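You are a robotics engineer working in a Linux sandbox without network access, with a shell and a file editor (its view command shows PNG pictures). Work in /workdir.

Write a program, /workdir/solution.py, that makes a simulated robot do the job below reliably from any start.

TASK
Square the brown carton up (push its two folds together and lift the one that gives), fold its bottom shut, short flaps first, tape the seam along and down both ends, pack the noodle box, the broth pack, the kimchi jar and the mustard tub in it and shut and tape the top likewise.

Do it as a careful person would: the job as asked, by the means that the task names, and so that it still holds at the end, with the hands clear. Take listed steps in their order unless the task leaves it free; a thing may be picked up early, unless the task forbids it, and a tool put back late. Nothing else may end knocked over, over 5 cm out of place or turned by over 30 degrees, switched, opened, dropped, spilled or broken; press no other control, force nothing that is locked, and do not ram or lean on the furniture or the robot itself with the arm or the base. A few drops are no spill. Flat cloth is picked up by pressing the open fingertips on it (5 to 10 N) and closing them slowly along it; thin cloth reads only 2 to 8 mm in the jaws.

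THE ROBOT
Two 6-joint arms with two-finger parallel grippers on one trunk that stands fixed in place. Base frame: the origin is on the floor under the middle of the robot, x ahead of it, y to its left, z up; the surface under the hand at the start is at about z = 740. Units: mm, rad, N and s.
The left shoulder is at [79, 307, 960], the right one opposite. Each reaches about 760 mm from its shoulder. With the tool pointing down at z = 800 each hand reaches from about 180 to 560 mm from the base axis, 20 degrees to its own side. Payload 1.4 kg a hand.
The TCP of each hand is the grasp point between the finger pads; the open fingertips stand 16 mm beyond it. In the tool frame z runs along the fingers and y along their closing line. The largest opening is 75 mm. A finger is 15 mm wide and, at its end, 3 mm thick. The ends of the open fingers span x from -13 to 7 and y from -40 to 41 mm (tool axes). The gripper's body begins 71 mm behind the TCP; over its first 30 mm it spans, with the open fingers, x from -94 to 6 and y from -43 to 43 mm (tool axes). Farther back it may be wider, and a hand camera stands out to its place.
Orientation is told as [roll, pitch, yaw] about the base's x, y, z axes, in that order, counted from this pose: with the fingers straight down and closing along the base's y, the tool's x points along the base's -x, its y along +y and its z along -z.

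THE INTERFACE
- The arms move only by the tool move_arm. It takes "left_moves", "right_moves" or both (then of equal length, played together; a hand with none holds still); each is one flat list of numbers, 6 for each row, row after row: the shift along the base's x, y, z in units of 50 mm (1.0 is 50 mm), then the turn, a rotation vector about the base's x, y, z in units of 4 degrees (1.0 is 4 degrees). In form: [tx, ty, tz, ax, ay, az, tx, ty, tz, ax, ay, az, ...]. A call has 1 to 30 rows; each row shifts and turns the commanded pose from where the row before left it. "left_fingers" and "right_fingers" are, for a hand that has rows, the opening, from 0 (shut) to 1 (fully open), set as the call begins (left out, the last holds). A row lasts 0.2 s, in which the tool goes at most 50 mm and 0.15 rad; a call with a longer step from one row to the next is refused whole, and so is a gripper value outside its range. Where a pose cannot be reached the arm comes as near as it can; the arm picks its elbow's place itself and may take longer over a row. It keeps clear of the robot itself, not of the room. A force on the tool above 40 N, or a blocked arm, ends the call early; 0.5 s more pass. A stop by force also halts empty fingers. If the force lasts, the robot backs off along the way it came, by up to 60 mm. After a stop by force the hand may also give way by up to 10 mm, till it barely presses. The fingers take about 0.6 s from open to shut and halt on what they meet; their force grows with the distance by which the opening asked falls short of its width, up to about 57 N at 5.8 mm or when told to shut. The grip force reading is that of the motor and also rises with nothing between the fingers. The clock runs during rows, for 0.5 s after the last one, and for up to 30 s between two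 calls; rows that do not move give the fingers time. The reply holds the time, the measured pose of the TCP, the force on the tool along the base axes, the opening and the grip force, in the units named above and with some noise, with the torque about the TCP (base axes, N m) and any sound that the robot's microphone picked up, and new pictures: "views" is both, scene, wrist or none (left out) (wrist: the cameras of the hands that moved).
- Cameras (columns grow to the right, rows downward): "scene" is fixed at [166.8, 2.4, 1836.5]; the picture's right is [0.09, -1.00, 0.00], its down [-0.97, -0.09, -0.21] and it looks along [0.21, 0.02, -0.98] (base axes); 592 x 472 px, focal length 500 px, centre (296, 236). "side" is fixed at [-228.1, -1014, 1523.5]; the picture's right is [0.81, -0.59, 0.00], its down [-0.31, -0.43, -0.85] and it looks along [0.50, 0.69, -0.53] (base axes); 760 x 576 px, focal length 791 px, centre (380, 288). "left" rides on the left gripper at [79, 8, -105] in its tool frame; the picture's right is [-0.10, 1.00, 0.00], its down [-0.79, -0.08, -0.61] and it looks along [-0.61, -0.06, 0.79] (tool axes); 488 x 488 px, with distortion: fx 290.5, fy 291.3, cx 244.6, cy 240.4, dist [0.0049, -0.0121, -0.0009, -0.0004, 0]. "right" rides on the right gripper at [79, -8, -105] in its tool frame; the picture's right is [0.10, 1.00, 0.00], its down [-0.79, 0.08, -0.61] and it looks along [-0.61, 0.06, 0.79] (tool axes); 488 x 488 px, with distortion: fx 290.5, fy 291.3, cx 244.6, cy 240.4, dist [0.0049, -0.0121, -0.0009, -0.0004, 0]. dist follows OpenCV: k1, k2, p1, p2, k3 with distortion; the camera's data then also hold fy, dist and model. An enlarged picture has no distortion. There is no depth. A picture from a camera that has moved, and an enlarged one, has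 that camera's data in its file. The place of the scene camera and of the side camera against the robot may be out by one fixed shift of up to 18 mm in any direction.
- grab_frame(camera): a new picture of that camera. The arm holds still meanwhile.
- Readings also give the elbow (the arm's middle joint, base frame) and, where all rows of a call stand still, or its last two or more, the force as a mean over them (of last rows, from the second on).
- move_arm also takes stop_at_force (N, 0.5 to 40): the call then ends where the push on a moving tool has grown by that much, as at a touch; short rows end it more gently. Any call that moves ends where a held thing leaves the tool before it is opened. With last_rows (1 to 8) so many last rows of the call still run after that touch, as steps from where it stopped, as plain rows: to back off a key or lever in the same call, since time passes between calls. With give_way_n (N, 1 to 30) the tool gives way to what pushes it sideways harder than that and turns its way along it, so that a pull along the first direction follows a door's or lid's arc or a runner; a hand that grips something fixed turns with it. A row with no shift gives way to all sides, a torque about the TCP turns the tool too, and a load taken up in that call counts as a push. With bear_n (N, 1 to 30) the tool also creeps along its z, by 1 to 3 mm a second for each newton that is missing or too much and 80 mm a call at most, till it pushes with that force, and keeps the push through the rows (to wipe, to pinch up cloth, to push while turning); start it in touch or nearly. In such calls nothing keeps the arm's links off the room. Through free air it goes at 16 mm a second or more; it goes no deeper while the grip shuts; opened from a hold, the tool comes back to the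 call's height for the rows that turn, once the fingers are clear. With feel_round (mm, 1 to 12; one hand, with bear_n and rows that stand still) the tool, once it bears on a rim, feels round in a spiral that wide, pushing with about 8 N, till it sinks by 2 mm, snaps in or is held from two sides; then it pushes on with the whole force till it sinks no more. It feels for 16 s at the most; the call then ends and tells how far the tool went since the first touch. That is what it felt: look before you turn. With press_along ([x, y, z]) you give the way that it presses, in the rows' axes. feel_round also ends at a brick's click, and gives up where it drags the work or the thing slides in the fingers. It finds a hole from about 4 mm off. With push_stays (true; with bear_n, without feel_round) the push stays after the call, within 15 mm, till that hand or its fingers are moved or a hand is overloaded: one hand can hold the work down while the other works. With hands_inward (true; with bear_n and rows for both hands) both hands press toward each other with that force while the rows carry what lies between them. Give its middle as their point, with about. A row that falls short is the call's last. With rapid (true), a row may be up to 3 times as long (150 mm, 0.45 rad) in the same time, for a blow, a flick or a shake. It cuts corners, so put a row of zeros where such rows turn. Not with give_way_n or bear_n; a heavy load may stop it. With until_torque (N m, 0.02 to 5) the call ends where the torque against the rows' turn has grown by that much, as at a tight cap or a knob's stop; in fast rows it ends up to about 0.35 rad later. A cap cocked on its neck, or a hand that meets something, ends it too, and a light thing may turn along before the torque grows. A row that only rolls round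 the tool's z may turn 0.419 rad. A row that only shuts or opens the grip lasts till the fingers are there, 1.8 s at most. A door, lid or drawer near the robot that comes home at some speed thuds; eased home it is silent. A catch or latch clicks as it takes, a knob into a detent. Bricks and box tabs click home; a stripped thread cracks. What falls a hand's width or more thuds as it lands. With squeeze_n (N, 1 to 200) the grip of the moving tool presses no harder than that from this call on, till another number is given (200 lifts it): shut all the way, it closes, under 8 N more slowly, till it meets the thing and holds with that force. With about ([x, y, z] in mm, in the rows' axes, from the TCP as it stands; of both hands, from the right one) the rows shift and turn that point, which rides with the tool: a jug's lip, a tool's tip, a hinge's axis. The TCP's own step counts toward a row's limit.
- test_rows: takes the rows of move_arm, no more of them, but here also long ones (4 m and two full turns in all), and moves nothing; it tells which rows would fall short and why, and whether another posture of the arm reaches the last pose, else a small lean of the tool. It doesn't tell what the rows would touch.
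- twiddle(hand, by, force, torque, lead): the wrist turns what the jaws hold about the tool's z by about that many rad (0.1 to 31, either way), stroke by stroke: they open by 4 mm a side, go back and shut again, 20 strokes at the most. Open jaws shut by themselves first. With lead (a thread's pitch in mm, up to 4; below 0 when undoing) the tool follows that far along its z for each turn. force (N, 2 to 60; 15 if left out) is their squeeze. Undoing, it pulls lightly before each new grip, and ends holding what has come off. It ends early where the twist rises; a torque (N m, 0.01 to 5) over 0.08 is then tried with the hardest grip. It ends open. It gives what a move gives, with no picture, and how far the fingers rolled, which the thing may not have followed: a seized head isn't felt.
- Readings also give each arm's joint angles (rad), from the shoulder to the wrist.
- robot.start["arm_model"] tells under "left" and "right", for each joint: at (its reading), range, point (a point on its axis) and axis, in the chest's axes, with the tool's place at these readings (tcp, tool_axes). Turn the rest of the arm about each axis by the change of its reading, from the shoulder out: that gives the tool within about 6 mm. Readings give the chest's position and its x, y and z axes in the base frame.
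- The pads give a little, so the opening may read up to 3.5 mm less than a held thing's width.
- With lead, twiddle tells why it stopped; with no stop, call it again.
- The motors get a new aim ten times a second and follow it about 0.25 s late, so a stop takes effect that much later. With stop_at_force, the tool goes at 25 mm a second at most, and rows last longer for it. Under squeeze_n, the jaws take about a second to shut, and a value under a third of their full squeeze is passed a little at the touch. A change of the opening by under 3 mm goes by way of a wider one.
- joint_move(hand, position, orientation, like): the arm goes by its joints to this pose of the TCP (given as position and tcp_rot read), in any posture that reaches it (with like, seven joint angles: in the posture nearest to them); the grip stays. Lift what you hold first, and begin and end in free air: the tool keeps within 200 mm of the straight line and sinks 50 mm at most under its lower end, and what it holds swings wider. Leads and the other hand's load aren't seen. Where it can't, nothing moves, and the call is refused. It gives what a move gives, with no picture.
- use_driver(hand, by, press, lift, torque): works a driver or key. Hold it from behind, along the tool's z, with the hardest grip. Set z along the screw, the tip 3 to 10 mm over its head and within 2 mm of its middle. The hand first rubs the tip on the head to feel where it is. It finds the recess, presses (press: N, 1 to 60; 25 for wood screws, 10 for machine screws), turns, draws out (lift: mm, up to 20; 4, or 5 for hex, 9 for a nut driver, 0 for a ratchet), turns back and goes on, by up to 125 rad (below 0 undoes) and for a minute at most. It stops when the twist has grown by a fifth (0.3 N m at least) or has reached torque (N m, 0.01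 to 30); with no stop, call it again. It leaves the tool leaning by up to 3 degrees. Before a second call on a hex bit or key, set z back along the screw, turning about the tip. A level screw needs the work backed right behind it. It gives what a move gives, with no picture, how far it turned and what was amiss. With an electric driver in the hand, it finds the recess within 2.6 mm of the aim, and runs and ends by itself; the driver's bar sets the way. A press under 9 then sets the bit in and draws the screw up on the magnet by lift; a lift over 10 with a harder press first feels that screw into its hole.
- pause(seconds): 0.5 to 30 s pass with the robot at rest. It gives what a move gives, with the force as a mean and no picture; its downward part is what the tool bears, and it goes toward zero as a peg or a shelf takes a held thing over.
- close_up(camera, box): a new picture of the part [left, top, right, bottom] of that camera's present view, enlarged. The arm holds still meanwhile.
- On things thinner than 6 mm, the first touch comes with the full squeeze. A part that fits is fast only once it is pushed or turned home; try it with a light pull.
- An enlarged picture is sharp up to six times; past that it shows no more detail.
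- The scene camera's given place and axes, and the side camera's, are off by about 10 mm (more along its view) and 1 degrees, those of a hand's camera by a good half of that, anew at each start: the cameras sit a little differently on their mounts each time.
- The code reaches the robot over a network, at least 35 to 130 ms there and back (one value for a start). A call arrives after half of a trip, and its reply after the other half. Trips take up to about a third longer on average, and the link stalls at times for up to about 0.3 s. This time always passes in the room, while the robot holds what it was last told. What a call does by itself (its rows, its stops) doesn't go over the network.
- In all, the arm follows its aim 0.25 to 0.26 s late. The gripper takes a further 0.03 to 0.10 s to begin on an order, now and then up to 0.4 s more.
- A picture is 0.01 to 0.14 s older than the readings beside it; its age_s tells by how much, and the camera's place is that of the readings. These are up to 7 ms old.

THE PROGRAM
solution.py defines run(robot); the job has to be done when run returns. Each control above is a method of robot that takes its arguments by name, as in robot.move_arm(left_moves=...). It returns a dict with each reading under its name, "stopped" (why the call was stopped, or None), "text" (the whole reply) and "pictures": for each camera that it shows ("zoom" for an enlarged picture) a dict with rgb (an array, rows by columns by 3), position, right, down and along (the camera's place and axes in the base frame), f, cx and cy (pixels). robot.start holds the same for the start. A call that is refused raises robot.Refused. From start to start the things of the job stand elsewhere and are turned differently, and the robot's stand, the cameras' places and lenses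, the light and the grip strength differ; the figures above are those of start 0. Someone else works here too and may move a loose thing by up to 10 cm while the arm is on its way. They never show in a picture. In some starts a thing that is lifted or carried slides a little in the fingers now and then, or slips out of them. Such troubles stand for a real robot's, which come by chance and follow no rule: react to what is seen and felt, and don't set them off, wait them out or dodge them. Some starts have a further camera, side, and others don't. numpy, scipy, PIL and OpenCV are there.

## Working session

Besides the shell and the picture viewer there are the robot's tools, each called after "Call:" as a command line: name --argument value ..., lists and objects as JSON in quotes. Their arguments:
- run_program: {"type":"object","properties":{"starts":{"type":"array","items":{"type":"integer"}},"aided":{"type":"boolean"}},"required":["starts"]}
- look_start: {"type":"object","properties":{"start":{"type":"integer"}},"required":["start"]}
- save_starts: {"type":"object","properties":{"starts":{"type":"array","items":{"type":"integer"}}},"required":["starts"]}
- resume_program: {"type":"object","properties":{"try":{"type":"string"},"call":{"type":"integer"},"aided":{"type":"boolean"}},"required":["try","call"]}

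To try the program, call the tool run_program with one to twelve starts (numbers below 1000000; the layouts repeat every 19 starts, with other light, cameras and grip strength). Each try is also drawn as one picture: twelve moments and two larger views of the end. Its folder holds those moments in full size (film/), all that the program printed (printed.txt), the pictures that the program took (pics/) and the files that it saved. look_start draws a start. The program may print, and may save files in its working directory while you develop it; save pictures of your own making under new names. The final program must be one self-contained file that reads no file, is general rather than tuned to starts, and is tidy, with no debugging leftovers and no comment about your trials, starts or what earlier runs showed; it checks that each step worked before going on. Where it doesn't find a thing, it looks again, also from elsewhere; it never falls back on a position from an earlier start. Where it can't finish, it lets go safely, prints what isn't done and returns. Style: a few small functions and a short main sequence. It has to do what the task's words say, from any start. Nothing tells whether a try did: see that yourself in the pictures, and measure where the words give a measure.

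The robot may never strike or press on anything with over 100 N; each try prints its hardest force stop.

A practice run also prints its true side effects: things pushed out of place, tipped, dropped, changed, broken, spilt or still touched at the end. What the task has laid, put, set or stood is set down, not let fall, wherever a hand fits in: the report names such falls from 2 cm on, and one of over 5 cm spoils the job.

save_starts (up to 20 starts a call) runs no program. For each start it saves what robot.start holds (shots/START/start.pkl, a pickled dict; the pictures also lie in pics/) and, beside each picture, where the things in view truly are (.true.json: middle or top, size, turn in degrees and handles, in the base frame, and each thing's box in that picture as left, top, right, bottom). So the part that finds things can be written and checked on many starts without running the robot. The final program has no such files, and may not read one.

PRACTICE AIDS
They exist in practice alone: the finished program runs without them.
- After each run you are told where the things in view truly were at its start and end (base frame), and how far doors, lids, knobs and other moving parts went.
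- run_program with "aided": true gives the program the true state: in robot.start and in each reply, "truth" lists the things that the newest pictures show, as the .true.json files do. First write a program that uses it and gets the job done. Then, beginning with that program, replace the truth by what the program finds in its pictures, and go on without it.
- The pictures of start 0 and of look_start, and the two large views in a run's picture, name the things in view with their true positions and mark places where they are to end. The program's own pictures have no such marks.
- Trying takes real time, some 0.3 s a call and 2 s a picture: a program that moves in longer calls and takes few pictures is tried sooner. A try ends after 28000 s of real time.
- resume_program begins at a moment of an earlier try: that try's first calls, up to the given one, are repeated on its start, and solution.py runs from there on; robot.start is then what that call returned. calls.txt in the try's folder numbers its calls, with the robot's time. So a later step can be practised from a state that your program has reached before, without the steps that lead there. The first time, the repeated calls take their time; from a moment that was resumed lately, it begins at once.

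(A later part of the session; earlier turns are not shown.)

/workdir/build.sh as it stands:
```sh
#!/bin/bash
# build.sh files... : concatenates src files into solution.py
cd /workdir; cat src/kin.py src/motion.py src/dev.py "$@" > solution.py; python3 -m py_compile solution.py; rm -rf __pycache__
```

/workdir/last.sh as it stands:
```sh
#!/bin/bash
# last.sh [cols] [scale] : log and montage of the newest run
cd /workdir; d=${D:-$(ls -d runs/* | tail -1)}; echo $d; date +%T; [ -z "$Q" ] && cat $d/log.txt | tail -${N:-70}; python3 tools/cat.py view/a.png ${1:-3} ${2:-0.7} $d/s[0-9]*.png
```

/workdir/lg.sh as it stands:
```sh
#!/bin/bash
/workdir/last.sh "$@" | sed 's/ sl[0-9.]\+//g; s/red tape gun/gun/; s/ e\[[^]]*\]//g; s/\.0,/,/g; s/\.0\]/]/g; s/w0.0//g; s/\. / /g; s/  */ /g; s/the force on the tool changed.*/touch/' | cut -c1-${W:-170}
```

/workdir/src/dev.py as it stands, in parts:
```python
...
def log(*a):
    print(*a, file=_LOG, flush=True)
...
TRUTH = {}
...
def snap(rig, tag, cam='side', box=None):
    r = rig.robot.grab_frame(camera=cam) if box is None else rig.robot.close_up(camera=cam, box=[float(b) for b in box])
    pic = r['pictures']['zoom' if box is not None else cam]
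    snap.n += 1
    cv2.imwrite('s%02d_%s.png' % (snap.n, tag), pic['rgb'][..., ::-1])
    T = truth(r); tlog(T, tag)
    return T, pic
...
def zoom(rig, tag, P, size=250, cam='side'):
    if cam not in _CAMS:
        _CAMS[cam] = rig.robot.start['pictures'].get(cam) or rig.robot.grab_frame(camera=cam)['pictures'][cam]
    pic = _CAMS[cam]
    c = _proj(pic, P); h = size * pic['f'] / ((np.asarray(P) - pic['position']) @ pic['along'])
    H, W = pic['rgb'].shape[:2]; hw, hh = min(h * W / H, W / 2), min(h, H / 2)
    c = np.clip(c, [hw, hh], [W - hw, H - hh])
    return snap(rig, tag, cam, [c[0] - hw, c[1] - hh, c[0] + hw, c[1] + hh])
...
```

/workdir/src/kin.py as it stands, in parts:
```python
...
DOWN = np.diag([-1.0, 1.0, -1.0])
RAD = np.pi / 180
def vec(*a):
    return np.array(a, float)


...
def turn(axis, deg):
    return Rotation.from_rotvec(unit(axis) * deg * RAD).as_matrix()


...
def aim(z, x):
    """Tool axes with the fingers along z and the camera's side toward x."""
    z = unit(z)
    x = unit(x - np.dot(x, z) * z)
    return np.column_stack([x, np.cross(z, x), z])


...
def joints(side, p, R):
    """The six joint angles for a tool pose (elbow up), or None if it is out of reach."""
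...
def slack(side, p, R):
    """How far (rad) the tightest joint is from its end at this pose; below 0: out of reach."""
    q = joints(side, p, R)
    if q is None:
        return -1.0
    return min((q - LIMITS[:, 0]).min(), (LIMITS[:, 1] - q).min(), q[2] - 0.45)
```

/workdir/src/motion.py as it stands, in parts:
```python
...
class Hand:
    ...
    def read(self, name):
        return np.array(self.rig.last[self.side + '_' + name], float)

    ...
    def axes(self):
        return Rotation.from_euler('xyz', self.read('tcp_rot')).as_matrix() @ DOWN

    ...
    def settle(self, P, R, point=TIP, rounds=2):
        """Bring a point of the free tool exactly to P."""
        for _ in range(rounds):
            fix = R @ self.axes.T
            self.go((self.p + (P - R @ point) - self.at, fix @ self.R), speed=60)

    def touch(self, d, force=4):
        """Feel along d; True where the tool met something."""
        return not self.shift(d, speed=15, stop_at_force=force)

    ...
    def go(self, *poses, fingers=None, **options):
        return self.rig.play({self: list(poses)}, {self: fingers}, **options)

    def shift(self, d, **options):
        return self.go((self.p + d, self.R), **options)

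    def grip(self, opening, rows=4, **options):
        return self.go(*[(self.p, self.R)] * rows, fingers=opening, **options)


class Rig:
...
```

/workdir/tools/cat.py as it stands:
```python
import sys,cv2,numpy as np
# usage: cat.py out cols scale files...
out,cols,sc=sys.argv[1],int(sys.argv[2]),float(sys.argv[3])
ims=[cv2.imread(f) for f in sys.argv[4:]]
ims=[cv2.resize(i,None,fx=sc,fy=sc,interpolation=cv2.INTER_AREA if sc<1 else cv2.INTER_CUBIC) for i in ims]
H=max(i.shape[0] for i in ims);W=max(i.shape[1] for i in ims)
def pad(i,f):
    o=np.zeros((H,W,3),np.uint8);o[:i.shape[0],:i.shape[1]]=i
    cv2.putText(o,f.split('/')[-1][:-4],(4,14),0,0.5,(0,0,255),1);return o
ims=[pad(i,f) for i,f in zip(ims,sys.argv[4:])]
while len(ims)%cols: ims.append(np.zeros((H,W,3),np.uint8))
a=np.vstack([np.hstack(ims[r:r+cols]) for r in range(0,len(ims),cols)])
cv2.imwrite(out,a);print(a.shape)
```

View /workdir/view/b.png

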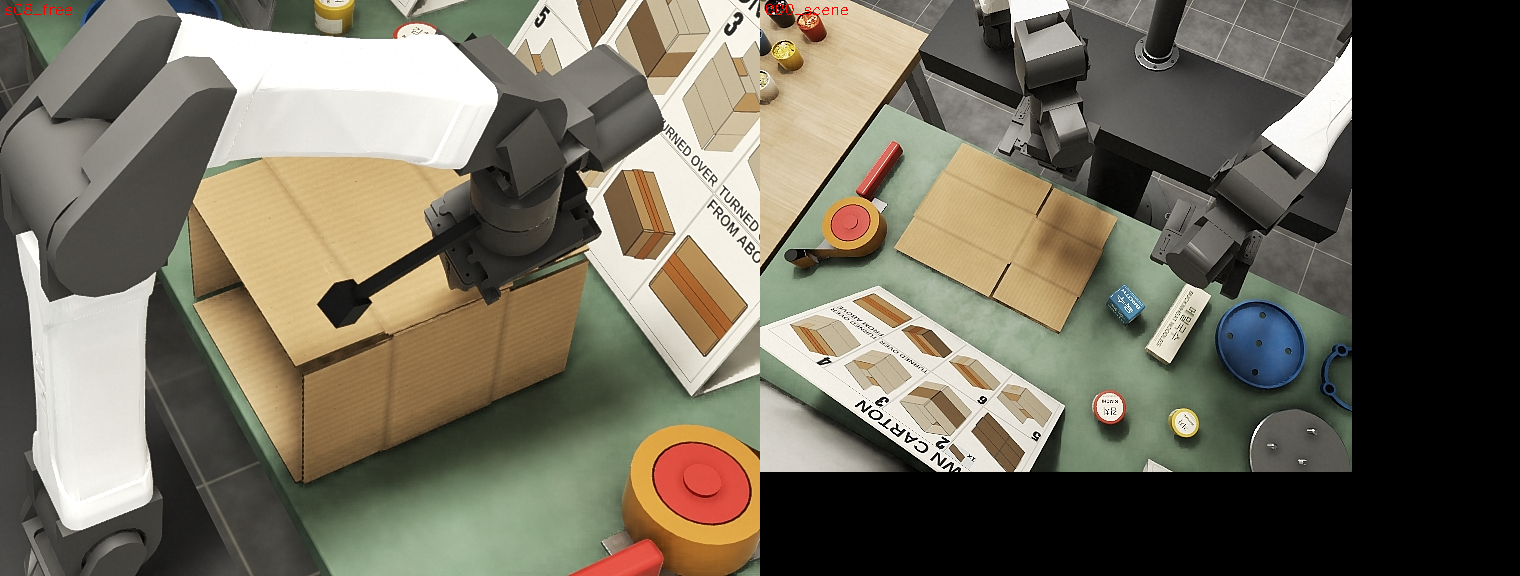

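View /workdir/view/a.png

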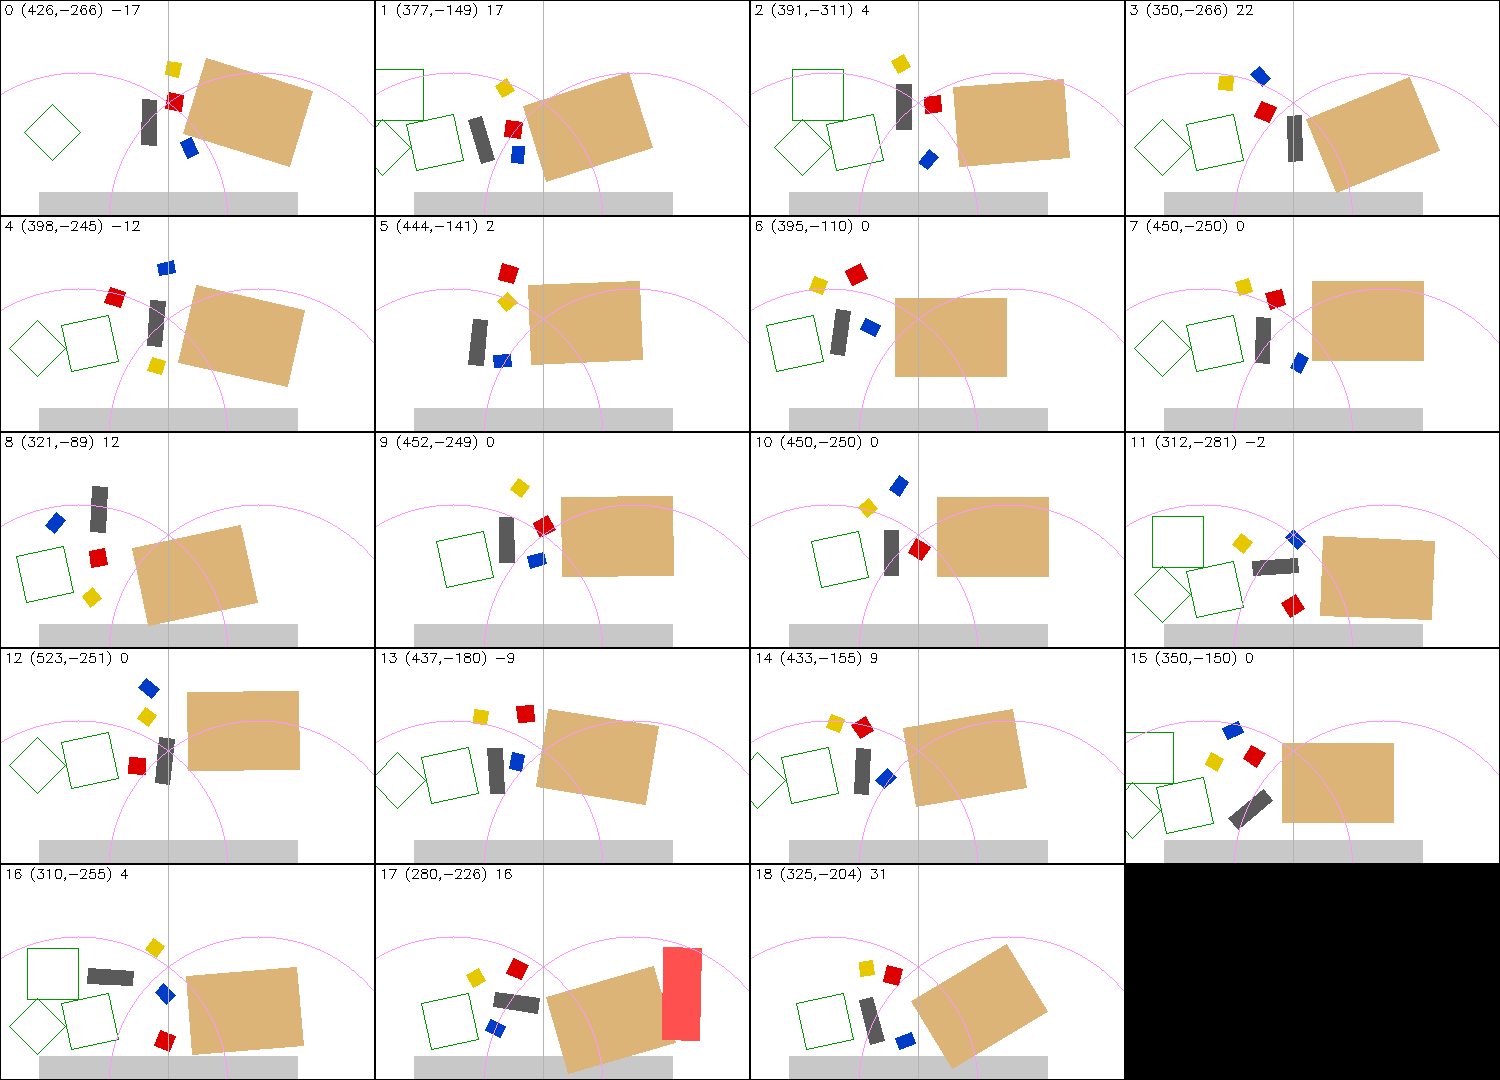

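```bash
cd /workdir && ls runs/002_start0 runs/003_start7 runs/004_start7 runs/010_start0 view pics | head -120; cat runs/027_start6/printed.txt | tail -20; cat runs/027_start6/calls.txt | tail -5 | cut -c1-200
```

```text
pics:

runs/002_start0:
calls.txt
film
film.png
pics
printed.txt
solution.py

runs/003_start7:
calls.txt
film
film.png
pics
printed.txt
solution.py

runs/004_start7:
calls.txt
film
film.png
log.txt
pics
printed.txt
s01_down.png
s02_touch.png
s03_a8.png
s04_a20.png
s05_a40.png
s06_a60.png
s07_a90.png
s08_a110.png
s09_free.png
solution.py

runs/010_start0:
calls.txt
film
film.png
log.txt
pics
printed.txt
s01_near_right.png
s02_foldR_near.png
s03_foldR_far.png
s04_near_B.png
s05_near_D.png
s06_near_left.png
s07_w_left.png
s08_w_right.png
solution.py

view:
a.png
b.png
m0.png
m1.png
m2.png
m3.png
25 41.6 s pause
26 45.8 s move_arm
27 45.9 s close_up
28 46.7 s move_arm
29 46.8 s close_up
```

View /workdir/start0/pics/000_side.png

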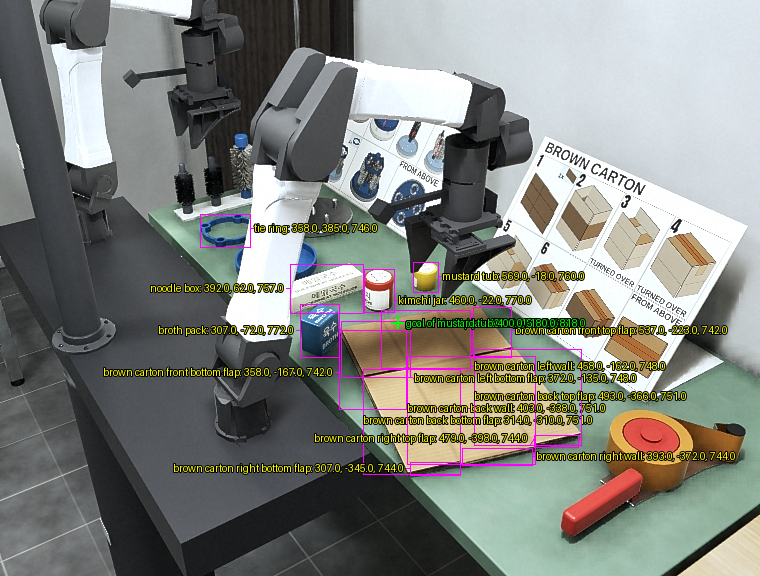

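```bash
cd /workdir && ls runs/002_start0/pics | grep png; cat runs/002_start0/solution.py | tail -30
```

```text
000_left.png
000_right.png
000_scene.png
000_side.png
001_right.png
001_scene.png
002_zoom.png
003_zoom.png
004_zoom.png
005_zoom.png
import numpy as np
def run(robot):
    r=robot.move_arm(right_moves=[-0.3,-0.6,0.3,0,0,0]*5,views='both')
    print(r['text'])
    robot.close_up(camera='scene',box=[330,0,592,160])
    robot.close_up(camera='side',box=[470,130,760,400])
    robot.close_up(camera='side',box=[550,390,760,550])
    robot.close_up(camera='side',box=[320,280,600,490])
    print(r['truth'])
```

```bash
cd /workdir && python3 tools/cat.py view/a.png 2 1.0 runs/002_start0/pics/003_zoom.png runs/002_start0/pics/004_zoom.png
```

```text
(576, 1520, 3)
```

View /workdir/view/a.png

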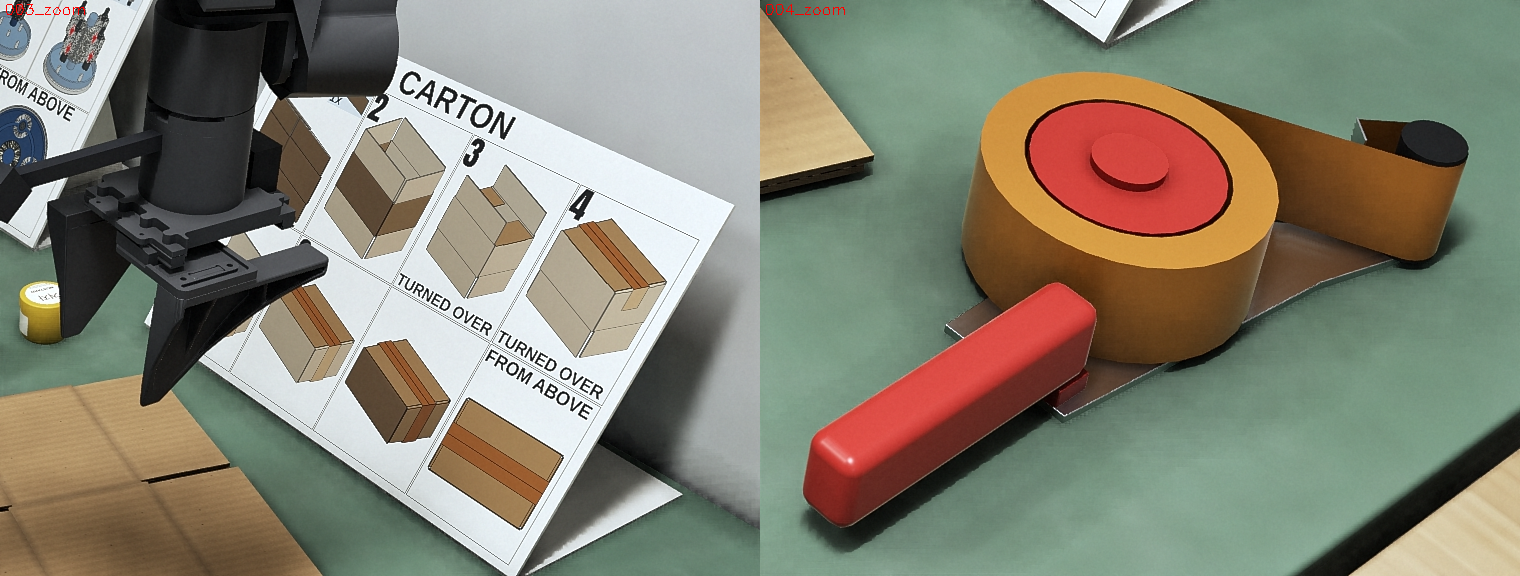

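```bash
cd /workdir && python3 -c "
import json,glob
for f in glob.glob('shots/*/pics/*.true.json'):
    for t in json.load(open(f))['things']:
        if 'gun' in t['name'] or 'tape' in t['name']: print(f,t)
" | cut -c1-400; cat runs/027_start6/log.txt | tail -4 | cut -c1-400
cat > /tmp/g.py <<'E'
exec(open('src/kin.py').read())
for H in ((396,-401),(402,-593),(270,-460),(317,-383),(470,-560)):
  for beta in (0,15,30):
    out=[]
    for yaw in range(20,91,10):
        G=turn(Z,yaw); c=vec(*H,769)+vec(130,26,0); Hn=c-G@vec(130,26,0)
        R=G@aim(vec(np.sin(beta*RAD),0,-np.cos(beta*RAD)),X)
        out.append('%d:%.2f/%.2f'%(yaw,slack('right',Hn+G@vec(55,0,0),R),slack('right',Hn+G@vec(55,0,80),R)))
    print(H,beta,' '.join(out))
E
python3 /tmp/g.py
```

```text
shots/17/pics/000_side.true.json {'name': 'red tape gun', 'centre': [366.0, -462.0, 769.0], 'size': [307.0, 125.0, 58.0], 'yaw': -1.0, 'tilt': 0, 'foot_top_z': [740.0, 798.0], 'handles': [[272.0, -478.0, 769.0]], 'box': [252, 170, 405, 215]}
shots/17/pics/000_scene.true.json {'name': 'red tape gun', 'centre': [366.0, -462.0, 769.0], 'size': [307.0, 125.0, 58.0], 'yaw': -1.0, 'tilt': 0, 'foot_top_z': [740.0, 798.0], 'handles': [[272.0, -478.0, 769.0]], 'box': [534, 187, 576, 255]}
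shots/17/pics/000_right.true.json {'name': 'red tape gun', 'centre': [366.0, -462.0, 769.0], 'size': [307.0, 125.0, 58.0], 'yaw': -1.0, 'tilt': 0, 'foot_top_z': [740.0, 798.0], 'handles': [[272.0, -478.0, 769.0]], 'box': [-9, 1, 101, 257]}
shots/17/pics/000_left.true.json {'name': 'red tape gun', 'centre': [366.0, -462.0, 769.0], 'size': [307.0, 125.0, 58.0], 'yaw': -1.0, 'tilt': 0, 'foot_top_z': [740.0, 798.0], 'handles': [[272.0, -478.0, 769.0]]}
  t45.8 r p[ 388 -223  910] e[ 2.  2. -1.] er0.4 F[-0. -1. -1.] w0.0 sl0.89 
TRUTH back rW=89 lW=89 bW=91 lB=0 rB=-0 fB=0 bB=0 lT=0 rT=-0 bT=0 brown carton [391.0, -97.0, 742.0] yaw-89.0 tilt0
  t46.7 r p[ 386 -224  949] e[ 1.  2. -2.] er0.6 F[-1.  1. -1.] w0.0 sl0.73 
TRUTH free rW=89 lW=89 bW=91 lB=0 rB=-0 fB=0 bB=0 lT=0 rT=-0 bT=0 brown carton [391.0, -97.0, 742.0] yaw-89.0 tilt0
(396, -401) 0 20:-0.36/-0.36 30:-0.16/-0.16 40:0.03/0.03 50:0.21/0.21 60:0.38/0.37 70:0.52/0.28 80:0.39/0.14 90:0.07/-1.00
(396, -401) 15 20:-0.31/-0.31 30:-0.09/-0.09 40:0.11/0.11 50:0.30/0.30 60:0.47/0.44 70:0.49/0.26 80:0.15/-1.00 90:-1.00/-1.00
(396, -401) 30 20:-0.28/-0.28 30:-0.06/-0.06 40:0.16/0.16 50:0.37/0.37 60:0.56/0.47 70:0.40/0.19 80:-1.00/-1.00 90:-1.00/-1.00
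(402, -593) 0 20:0.00/0.00 30:0.18/-0.02 40:-1.00/-1.00 50:-1.00/-1.00 60:-1.00/-1.00 70:-1.00/-1.00 80:-1.00/-1.00 90:-1.00/-1.00
(402, -593) 15 20:0.06/0.06 30:0.25/0.25 40:-0.06/-1.00 50:-1.00/-1.00 60:-1.00/-1.00 70:-1.00/-1.00 80:-1.00/-1.00 90:-1.00/-1.00
(402, -593) 30 20:0.10/0.10 30:0.31/0.31 40:-0.05/-1.00 50:-1.00/-1.00 60:-1.00/-1.00 70:-1.00/-1.00 80:-1.00/-1.00 90:-1.00/-1.00
(270, -460) 0 20:-0.03/-0.03 30:0.15/0.15 40:0.33/0.33 50:0.50/0.50 60:0.66/0.59 70:0.80/0.55 80:0.75/0.50 90:0.70/0.46
(270, -460) 15 20:0.08/0.08 30:0.27/0.27 40:0.45/0.45 50:0.61/0.61 60:0.77/0.55 70:0.67/0.44 80:0.56/0.33 90:0.44/0.21
(270, -460) 30 20:0.17/0.17 30:0.37/0.37 40:0.56/0.56 50:0.73/0.63 60:0.68/0.46 70:0.50/0.29 80:0.31/0.11 90:0.10/-0.12
(317, -383) 0 20:-0.33/-0.33 30:-0.12/-0.12 40:0.07/0.07 50:0.25/0.25 60:0.42/0.42 70:0.59/0.55 80:0.74/0.50 90:0.69/0.45
(317, -383) 15 20:-0.24/-0.24 30:-0.02/-0.02 40:0.18/0.18 50:0.36/0.36 60:0.53/0.53 70:0.69/0.53 80:0.64/0.41 90:0.51/0.28
(317, -383) 30 20:-0.19/-0.19 30:0.05/0.05 40:0.26/0.26 50:0.46/0.46 60:0.64/0.64 70:0.68/0.47 80:0.48/0.27 90:0.26/0.06
(470, -560) 0 20:-0.13/-1.00 30:-1.00/-1.00 40:-1.00/-1.00 50:-1.00/-1.00 60:-1.00/-1.00 70:-1.00/-1.00 80:-1.00/-1.00 90:-1.00/-1.00
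(470, -560) 15 20:-0.08/-0.08 30:0.11/-1.00 40:-1.00/-1.00 50:-1.00/-1.00 60:-1.00/-1.00 70:-1.00/-1.00 80:-1.00/-1.00 90:-1.00/-1.00
(470, -560) 30 20:-0.07/-0.07 30:0.15/0.15 40:-1.00/-1.00 50:-1.00/-1.00 60:-1.00/-1.00 70:-1.00/-1.00 80:-1.00/-1.00 90:-1.00/-1.00
```

```bash
cd /workdir && cat > exp/g1.py <<'E'
def gun_truth(rig):
    T, _ = snap(rig, 'gun', 'right')
    g = T['red tape gun']
    return vec(*g['handles'][0]), turn(Z, g['yaw'])

ROLL, ROLLER = vec(130, 26, 0), vec(234, -35, 0)
def gun_axes(t, g):
    u = -Z*np.cos(g*RAD) - t*np.sin(g*RAD); v = Z*np.sin(g*RAD) - t*np.cos(g*RAD)
    return np.column_stack([u, v, np.cross(u, v)])

def run(robot):
    rig = Rig(robot); L, R = rig.left, rig.right
    R.go((vec(380, -400, 930), DOWN), fingers=0.8)
    H, G = gun_truth(rig)
    N = G @ aim(-Z, -X)
    R.go((H + G @ vec(25, 0, 70), N)); R.settle(H + G @ vec(25, 0, 70), N, vec(0, 0, 0), 1)
    R.shift(-68 * Z, speed=80)
    R.grip(0, rows=5)
    R.shift(15 * Z, speed=40)
    zoom(rig, 'lift1', (480, -390, 770), 200)
    c = H + G @ ROLL
    def at(a): 
        Q = turn(Z, a); return c + Q @ (R.p - c), Q @ R.R
    R.go(*[at(a) for a in range(10, 51, 10)])
    R.shift(-16 * Z, speed=40)
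    R.grip(0.8); R.shift(100 * Z)
    R.go((R.p, turn(Z, -90) @ R.R), (R.p, turn(Z, -180) @ R.R), spin=42)
    H, G = gun_truth(rig)
    N = G @ aim(vec(0.2, 0, -1), X)
    P = H + G @ vec(50, 0, -2)
    R.go((P + 70 * Z, N)); R.settle(P + 70 * Z, N, vec(0, 0, 0), 1)
    R.shift(-70 * Z, speed=80)
    R.grip(0, rows=5)
    zoom(rig, 'grip2', (450, -420, 790), 200)
    log('hold', R.axes.T @ (H - R.at), R.axes.T @ G)
    robot.pause(seconds=0.6)
    R.shift(150 * Z, speed=100)
    rig.last = robot.pause(seconds=1); log('F', R.force, R.read('torque') * 100)
    zoom(rig, 'lift2', (450, -420, 900), 250)
    gun_truth(rig)
    log(TRUTH['red tape gun'])
E
./build.sh exp/g1.py
```

```text
(no output)
```

Call:
resume_program --try "027_start6" --call 29 --aided true

```text
start 6: the program ran to its end; ended at 77 s after 25 calls; force stops 0; side effects: tape gun is still touched; picture: runs/028_start6/film.png
truly, at the start (base frame, mm): brown carton middle [396.0, -35.0, 742.0], turned -90.0 degrees; noodle box middle [411.0, 259.0, 757.0], turned -8.0 degrees; brown carton inside top [346.0, -35.0, 818.0], turned -90.0 degrees; broth pack middle [429.0, 158.0, 772.0], turned -113.0 degrees; kimchi jar middle [604.0, 205.0, 770.0], turned -64.0 degrees; mustard tub middle [568.0, 332.0, 760.0], turned -113.0 degrees; brown carton front bottom flap middle [302.0, -35.0, 742.0], turned to 0.0 degrees (shut 90.0, open 0.0); brown carton left bottom flap middle [306.0, 0.0, 748.0], turned to 0.0 degrees (shut 90.0, open 0.0); brown carton back bottom flap middle [301.0, -185.0, 751.0], turned to 0.0 degrees (shut 90.0, open 0.0); brown carton left wall middle [396.0, 0.0, 748.0], turned to 2.0 degrees (shut 90.0, open 0.0); brown carton right bottom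 flap middle [305.0, -220.0, 744.0], turned to -0.0 degrees (shut 90.0, open 0.0); brown carton back wall middle [395.0, -185.0, 751.0], turned to 178.0 degrees (shut 90.0, open 0.0); splash pan middle [375.0, 410.0, 749.0], turned -78.0 degrees; brown carton right wall middle [395.0, -221.0, 744.0], turned to 2.0 degrees (shut 90.0, open 0.0); brown carton left top flap middle [486.0, -1.0, 748.0], turned to 0.0 degrees (shut 90.0, open 0.0); brown carton front top flap middle [490.0, -36.0, 742.0], turned to 0.0 degrees (shut 90.0, open 0.0)
truly, at the end (base frame, mm): brown carton middle [391.0, -97.0, 742.0], turned -89.0 degrees; noodle box middle [411.0, 259.0, 757.0], turned -8.0 degrees; broth pack middle [432.0, 161.0, 772.0], turned -112.0 degrees; kimchi jar middle [604.0, 205.0, 770.0], turned -64.0 degrees; mustard tub middle [568.0, 332.0, 760.0], turned -113.0 degrees; red tape gun middle [500.0, -406.0, 909.0], turned 55.0 degrees; brown carton left wall middle [390.0, 14.0, 819.0], turned to 88.6 degrees (shut 90.0, open 0.0); brown carton left bottom flap middle [300.0, 13.0, 819.0], turned to 0.0 degrees (shut 90.0, open 0.0); brown carton left top flap middle [480.0, 14.0, 819.0], turned to 0.0 degrees (shut 90.0, open 0.0); brown carton back wall middle [391.0, -100.0, 895.0], turned to 91.4 degrees (shut 90.0, open 0.0); brown carton right top flap middle [482.0, -209.0, 818.0], turned to -0.0 degrees (shut 90.0, open 0.0); brown carton back bottom flap middle [297.0, -101.0, 895.0], turned to 0.0 degrees (shut 90.0, open 0.0); brown carton back top flap middle [485.0, -99.0, 895.0], turned to 0.0 degrees (shut 90.0, open 0.0); brown carton right wall middle [392.0, -210.0, 819.0], turned to 88.6 degrees (shut 90.0, open 0.0); brown carton front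 bottom flap middle [297.0, -97.0, 742.0], turned to 0.0 degrees (shut 90.0, open 0.0); brown carton front top flap middle [485.0, -96.0, 742.0], turned to 0.1 degrees (shut 90.0, open 0.0)
truly, parts that move: brown carton front bottom flap turns from 90 (shut) to 0 (open) degrees: 0 at the start, 0 to 0.1 on the way, 0 at the end; brown carton left bottom flap turns from 90 (shut) to 0 (open) degrees: 0 at the start, 0 to 0 on the way, 0 at the end; brown carton back bottom flap turns from 90 (shut) to 0 (open) degrees: 0 at the start, 0 to 0 on the way, 0 at the end; brown carton left wall turns from 90 (shut) to 0 (open) degrees: 2 at the start, 2 to 134 on the way, 88.6 at the end; brown carton right bottom flap turns from 90 (shut) to 0 (open) degrees: -0 at the start, -0 to -0 on the way, -0 at the end; brown carton back wall turns from 90 (shut) to 0 (open) degrees: 178 at the start, 46 to 178 on the way, 91.4 at the end; brown carton right wall turns from 90 (shut) to 0 (open) degrees: 2 at the start, 2 to 134 on the way, 88.6 at the end; brown carton left top flap turns from 90 (shut) to 0 (open) degrees: 0 at the start, 0 to 0 on the way, 0 at the end
```

```bash
cd /workdir && ./lg.sh 3 0.6
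```

```text
runs/028_start6
21:01:46
 t48.4 r p[ 379 -400 930] er0.9 F[-2 0 -1.] w60.7 
TRUTH gun rW=89 lW=89 bW=91 lB=0 rB=-0 bB=0 lT=0 rT=-0 bT=0 brown carton [391, -97, 742] yaw-89.0 tilt0 gun [490, -385, 769] yaw-1.0 tilt0
 t49.7 r p[ 422 -402 839] er0.8 F[-0 -0 0.] w60.7 
 t50.4 r p[ 421 -401 838] er0.8 F[ 2 0 -1.] w60.7 
 t52.0 r p[ 421 -401 772] er0.8 F[-1 0 1.] w60.7 
 t53.8 r p[ 422 -401 773] er0.6 F[0 0 2.] w21.8 
 t54.8 r p[ 416 -400 784] er1.2 F[ 0 -0 -4.] w21.8 
TRUTH lift1 rW=89 lW=89 bW=91 lB=0 rB=-0 bB=0 lT=0 rT=-0 bT=0 brown carton [391, -97, 742] yaw-89.0 tilt0 gun [483, -381, 777] yaw2.0 tilt2
 t57.6 r p[ 475 -475 786] er0.7 F[-2 1 -4.] w21.8 
 t58.6 r p[ 479 -473 774] er0.9 F[-1 -0 1.] w21.8 
 t60.3 r p[ 478 -473 773] er0.8 F[-1 1 0.] w59.9 
 t61.5 r p[ 477 -474 870] er0.9 F[ 0 -0 -1.] w59.9 
 t66.5 r p[ 476 -474 871] er0.7 F[-1 -0 0.] w59.9 
TRUTH gun rW=89 lW=89 bW=91 lB=0 rB=-0 bB=0 lT=0 rT=-0 bT=0 brown carton [391, -97, 742] yaw-89.0 tilt0 gun [510, -406, 769] yaw52.0 tilt0
 t67.6 r p[ 497 -451 839] er0.7 F[-1 0 -1.] w59.9 
 t68.4 r p[ 496 -450 836] er0.8 F[-2 2 -0.] w59.9 
 t70.0 r p[ 496 -450 769] er0.9 F[-1 0 1.] w59.9 
 t71.9 r p[ 498 -450 769] er0.8 F[ 1 -0 2.] w21.8 
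TRUTH grip2 rW=89 lW=89 bW=91 lB=0 rB=-0 bB=0 lT=0 rT=-0 bT=0 brown carton [391, -97, 742] yaw-89.0 tilt0 gun [504, -401, 769] yaw55.0 tilt0
hold [-49.5 -0.2 -10.3] [[ 1 -0 0.2]
 [-0 -1 0 ]
 [ 0.2 -0 -1 ]]
 t75.4 r p[ 496 -453 911] er2.1 F[ 2 -1 -4.] w21.8 
F [ 1.2 -1 -4.2] [-26 5 0.]
TRUTH lift2 rW=89 lW=89 bW=91 lB=0 fB=0 bB=0 lT=0 rT=-0 bT=0 brown carton [391, -97, 742] yaw-89.0 tilt0 gun [500, -406, 909] yaw55.0 tilt2
TRUTH gun rW=89 lW=89 bW=91 lB=0 fB=0 bB=0 lT=0 rT=-0 bT=0 brown carton [391, -97, 742] yaw-89.0 tilt0 gun [500, -406, 909] yaw55.0 tilt2
{'name': 'gun', 'centre': [500, -406, 909], 'size': [307, 125, 58], 'yaw': 55, 'tilt': 2, 'foot_top_z': [874, 944], 'handles': [[461, -492, 913]]}
(692, 1368, 3)
```

View /workdir/view/a.png

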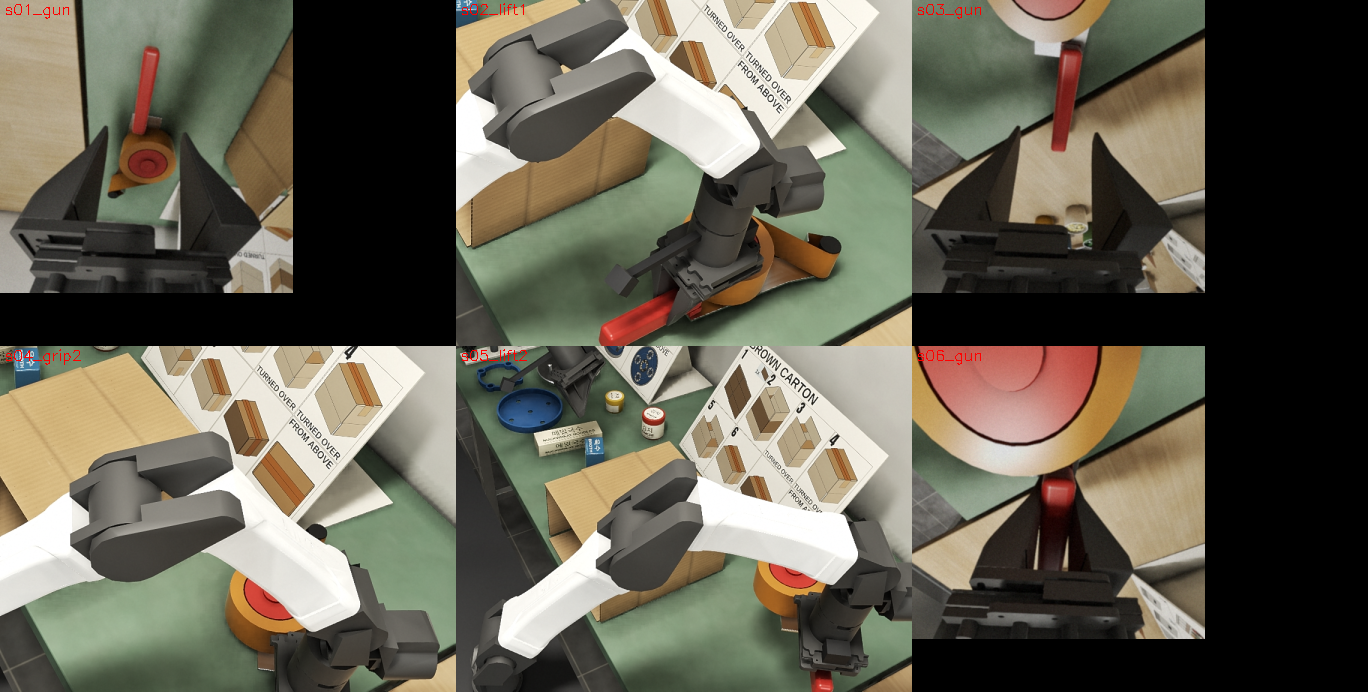

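```bash
cd /workdir && tail -2 runs/028_start6/calls.txt | cut -c1-100; cat > exp/g2.py <<'E'
ROLL, ROLLER = vec(130, 26, 0), vec(234, -35, 0)
def gun_axes(t, g):
    u = -Z*np.cos(g*RAD) - t*np.sin(g*RAD); v = Z*np.sin(g*RAD) - t*np.cos(g*RAD)
    return np.column_stack([u, v, np.cross(u, v)])
HOLD = aim(vec(0.2, 0, -1), X)
def gun(P, g, t=Y):
    G = gun_axes(t, g)
    return P + G @ (vec(50, 0, -2) - ROLLER), G @ HOLD
def roller(R):
    return R.at + R.axes @ HOLD.T @ (ROLLER - vec(50, 0, -2))
def true_roller(rig):
    T, _ = snap(rig, 'gun', 'right')
    log(T.get('red tape gun'), roller(rig.right))

def run(robot):
    rig = Rig(robot); L, R = rig.left, rig.right
    L.go((vec(330, 300, 960), DOWN))
    R.shift(vec(-40, 50, 100))
    P = vec(391, -260, 930)
    R.go(gun(P, 10), speed=150)
    true_roller(rig)
    C = (391, -150, 900)
    zoom(rig, 'up', C)
    R.go(gun(vec(391, -245, 850), 10))
    R.touch(40 * Y, 2)
    log(roller(R)); 
    zoom(rig, 'wall', (391, -200, 870), 120)
    P = roller(R)
    P0 = R.p + R.R @ HOLD.T @ (ROLLER - vec(50, 0, -2))
    R.go(gun(vec(P0[0], P0[1] + 3, 895), 10), speed=40)
    zoom(rig, 'edge', (391, -200, 870), 120)
    R.go(gun(vec(P0[0], P0[1] + 8, 905), 15), gun(vec(P0[0], P0[1] + 20, 906), 20), gun(vec(P0[0], P0[1] + 100, 906), 30), speed=40)
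    zoom(rig, 'mid', C, 150)
    true_roller(rig)
E
./build.sh exp/g2.py
```

```text
53 77.0 s close_up
54 77.2 s grab_frame
```

Call:
resume_program --try "028_start6" --call 54 --aided true

```text
start 6: the program ran to its end; ended at 95 s after 14 calls; force stops 0; side effects: tape gun is still touched; picture: runs/029_start6/film.png
truly, at the start (base frame, mm): brown carton middle [396.0, -35.0, 742.0], turned -90.0 degrees; noodle box middle [411.0, 259.0, 757.0], turned -8.0 degrees; brown carton inside top [346.0, -35.0, 818.0], turned -90.0 degrees; broth pack middle [429.0, 158.0, 772.0], turned -113.0 degrees; kimchi jar middle [604.0, 205.0, 770.0], turned -64.0 degrees; mustard tub middle [568.0, 332.0, 760.0], turned -113.0 degrees; brown carton front bottom flap middle [302.0, -35.0, 742.0], turned to 0.0 degrees (shut 90.0, open 0.0); brown carton left bottom flap middle [306.0, 0.0, 748.0], turned to 0.0 degrees (shut 90.0, open 0.0); brown carton back bottom flap middle [301.0, -185.0, 751.0], turned to 0.0 degrees (shut 90.0, open 0.0); brown carton left wall middle [396.0, 0.0, 748.0], turned to 2.0 degrees (shut 90.0, open 0.0); brown carton right bottom flap middle [305.0, -220.0, 744.0], turned to -0.0 degrees (shut 90.0, open 0.0); brown carton back wall middle [395.0, -185.0, 751.0], turned to 178.0 degrees (shut 90.0, open 0.0); splash pan middle [375.0, 410.0, 749.0], turned -78.0 degrees; brown carton right wall middle [395.0, -221.0, 744.0], turned to 2.0 degrees (shut 90.0, open 0.0); brown carton left top flap middle [486.0, -1.0, 748.0], turned to 0.0 degrees (shut 90.0, open 0.0); brown carton front top flap middle [490.0, -36.0, 742.0], turned to 0.0 degrees (shut 90.0, open 0.0)
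truly, at the end (base frame, mm): brown carton middle [396.0, -30.0, 742.0], turned -94.0 degrees; noodle box middle [411.0, 259.0, 757.0], turned -8.0 degrees; brown carton inside top [346.0, -27.0, 818.0], turned -94.0 degrees; broth pack middle [432.0, 161.0, 772.0], turned -112.0 degrees; kimchi jar middle [604.0, 205.0, 770.0], turned -64.0 degrees; mustard tub middle [568.0, 332.0, 760.0], turned -113.0 degrees; red tape gun middle [378.0, -114.0, 1042.0], turned -102.0 degrees; brown carton back wall middle [396.0, -27.0, 895.0], turned to 88.6 degrees (shut 90.0, open 0.0); brown carton back bottom flap middle [302.0, -20.0, 895.0], turned to 0.0 degrees (shut 90.0, open 0.0); brown carton back top flap middle [489.0, -33.0, 895.0], turned to 0.0 degrees (shut 90.0, open 0.0); splash pan middle [375.0, 410.0, 749.0], turned -78.0 degrees; brown carton right wall middle [388.0, -140.0, 819.0], turned to 91.4 degrees (shut 90.0, open 0.0); brown carton left bottom flap middle [314.0, 89.0, 819.0], turned to 0.0 degrees (shut 90.0, open 0.0); brown carton right bottom flap middle [298.0, -134.0, 819.0], turned to -0.0 degrees (shut 90.0, open 0.0); brown carton left wall middle [403.0, 83.0, 819.0], turned to 91.4 degrees (shut 90.0, open 0.0); brown carton right top flap middle [478.0, -146.0, 819.0], turned to -0.0 degrees (shut 90.0, open 0.0)
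truly, parts that move: brown carton front bottom flap turns from 90 (shut) to 0 (open) degrees: 0 at the start, 0 to 0 on the way, 0 at the end; brown carton left bottom flap turns from 90 (shut) to 0 (open) degrees: 0 at the start, 0 to 0 on the way, 0 at the end; brown carton back bottom flap turns from 90 (shut) to 0 (open) degrees: 0 at the start, 0 to 0 on the way, 0 at the end; brown carton left wall turns from 90 (shut) to 0 (open) degrees: 2 at the start, 2 to 91.4 on the way, 91.4 at the end; brown carton right bottom flap turns from 90 (shut) to 0 (open) degrees: -0 at the start, -0 to -0 on the way, -0 at the end; brown carton back wall turns from 90 (shut) to 0 (open) degrees: 178 at the start, 88.6 to 178 on the way, 88.6 at the end; brown carton right wall turns from 90 (shut) to 0 (open) degrees: 2 at the start, 2 to 91.4 on the way, 91.4 at the end; brown carton left top flap turns from 90 (shut) to 0 (open) degrees: 0 at the start, 0 to 0 on the way, 0 at the end
```

```bash
cd /workdir && W=250 ./lg.sh 3 0.6
```

```text
runs/029_start6
21:04:26
 t78.8 l p[329 299 962] er0.3 F[-2 -0 -1.] w4.1 
 t79.9 r p[ 453 -406 1012] er0.3 F[ 2 -1 -4.] w21.8 
 t85.1 r p[ 390 -259 1108] er5.3 F[-0 -0 -4.] w21.8 
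TRUTH gun rW=89 lW=89 bW=91 lB=0 rB=-0 bB=0 lT=0 rT=-0 bT=0 brown carton [391, -97, 742] yaw-89.0 tilt0 gun [381, -287, 1071] yaw-117.0 tilt83
{'name': 'gun', 'centre': [381, -287, 1071], 'size': [307, 125, 58], 'yaw': -117, 'tilt': 83, 'foot_top_z': [905, 1237], 'handles': [[392, -248, 1158]]} [ 371.3 -256.4 921.3]
TRUTH up rW=89 lW=89 bW=91 lB=0 rB=-0 bB=0 lT=0 rT=-0 bT=0 brown carton [391, -97, 742] yaw-89.0 tilt0 gun [381, -287, 1071] yaw-117.0 tilt83
 t86.6 r p[ 389 -245 1026] er5.2 F[ 0 0 -3.] w21.8 
 t87.7 r p[ 382 -243 1012] er8.4 F[ 1 1 -5.] w21.8 STOP stopped in row 3 (right hand): touch
[ 353.2 -243 826.9]
TRUTH wall rW=89 lW=89 bW=91 lB=0 rB=-0 fB=0 bB=0 rT=-0 bT=0 brown carton [391, -97, 742] yaw-89.0 tilt0 gun [372, -270, 977] yaw-124.0 tilt80
 t89.6 r p[ 384 -239 1059] er8.1 F[-1 -0 -5.] w21.8 
TRUTH edge rW=89 lW=89 bW=91 lB=0 rB=-0 bB=0 lT=0 rT=-0 bT=0 brown carton [391, -97, 742] yaw-89.0 tilt0 gun [373, -267, 1023] yaw-124.0 tilt81
 t94.5 r p[ 386 -76 1064] er6.2 F[-1 -2 -5.] w21.8 
TRUTH mid rW=91 lW=91 bW=89 lB=0 rB=-0 bB=0 rT=-0 bT=0 brown carton [396, -30, 742] yaw-94.0 tilt0 gun [378, -114, 1042] yaw-102.0 tilt83
TRUTH gun rW=91 lW=91 bW=89 lB=0 rB=-0 bB=0 rT=-0 bT=0 brown carton [396, -30, 742] yaw-94.0 tilt0 gun [378, -114, 1042] yaw-102.0 tilt83
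{'name': 'gun', 'centre': [378, -114, 1042], 'size': [307, 125, 58], 'yaw': -102, 'tilt': 83, 'foot_top_z': [877, 1206], 'handles': [[388, -48, 1109]]} [ 364.7 -137.6 888.1]
(692, 1368, 3)
```

View /workdir/view/a.png

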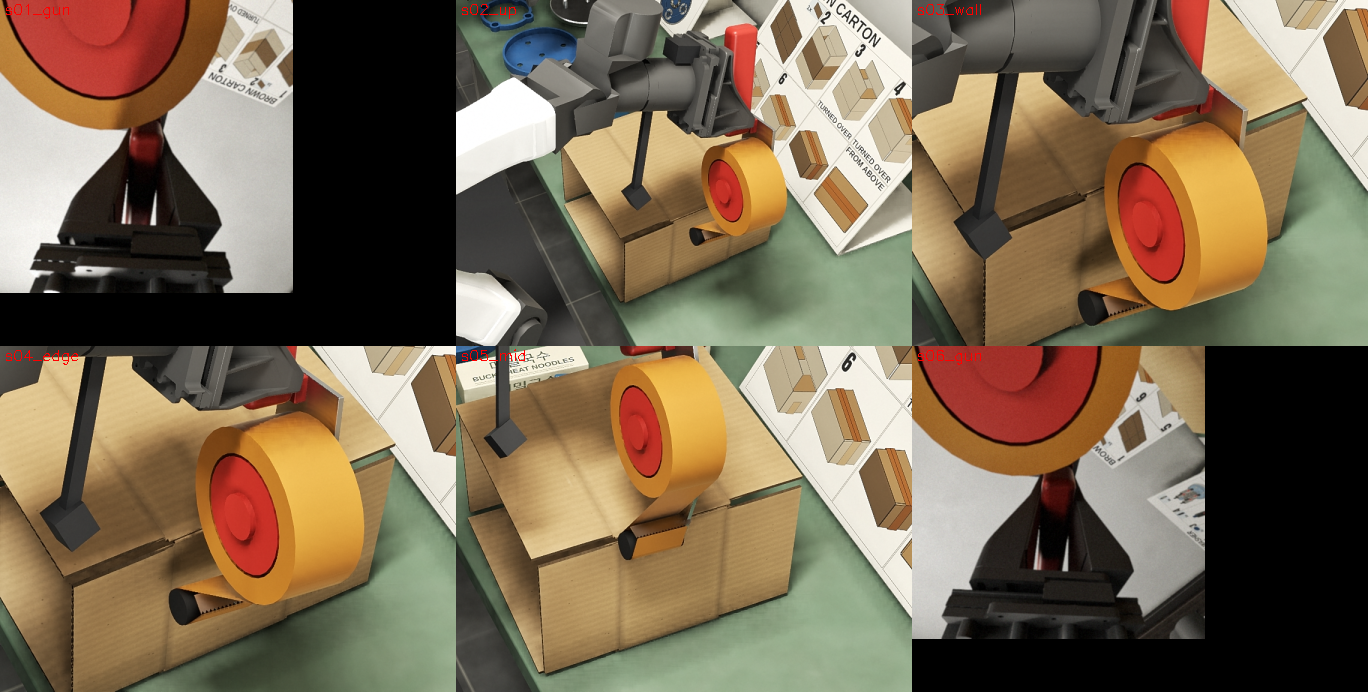

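```bash
cd /workdir && cat > tools/stiff.py <<'E'
exec(open('src/kin.py').read())
import pickle,sys
np.set_printoptions(precision=3,suppress=True,linewidth=200)
def jac(side,p,R):
    q=joints(side,p,R); M=np.zeros((6,6))
    for i in range(3):
        M[:,i]=(joints(side,p+0.01*np.eye(3)[i],R)-q)/0.01*1000
        M[:,3+i]=(joints(side,p,turn(np.eye(3)[i],0.001)@R)-q)/(0.001*RAD)
    return np.linalg.inv(M)
D=[]
for r in sys.argv[1:]:
    f=open(r+'/q.pkl','rb')
    while 1:
        try: rows=pickle.load(f)
        except EOFError: break
        for side,p,R,at,axes,F,T,st in rows:
            if st: continue
            a,b=joints(side,p,R),joints(side,at,axes)
            if a is None or b is None: continue
            D.append((side=='right',*(b-a),*(jac(side,at,axes).T@np.r_[F,T])))
D=np.array(D); D=D[D[:,0]==1]
for j in range(6):
    e,t=D[:,1+j],D[:,7+j]
    k=np.polyfit(t,e,1); print(j+1,'K=%.1f off=%.4f res=%.4f  trange %.2f %.2f'%(1/k[0],k[1],np.std(e-np.polyval(k,t)),t.min(),t.max()))
import cv2
im=np.full((500,1500,3),255,'u1')
for j in range(6):
    e,t=D[:,1+j],D[:,7+j]
    for a,b in zip(t,e): cv2.circle(im,(int(250*j+125+115*a/abs(t).max()),int(250-230*b/abs(e).max())),2,(0,0,0),-1)
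    cv2.putText(im,'%.2fNm %.3frad'%(abs(t).max(),abs(e).max()),(250*j+10,20),0,.5,(0,0,255)); cv2.line(im,(250*j,0),(250*j,500),(200,200,200))
cv2.imwrite('view/a.png',im)
E
python3 tools/stiff.py runs/027_start6 runs/028_start6 runs/029_start6
```

```text
1 K=384.5 off=0.0017 res=0.0050  trange -5.70 0.30
2 K=160.5 off=0.0017 res=0.0110  trange -2.48 2.15
3 K=-108.6 off=-0.0065 res=0.0182  trange -2.06 2.27
4 K=10.9 off=0.0042 res=0.0457  trange -1.05 0.99
5 K=11.0 off=-0.0017 res=0.0128  trange -0.19 2.51
6 K=7.7 off=0.0043 res=0.0264  trange -0.72 0.19
```

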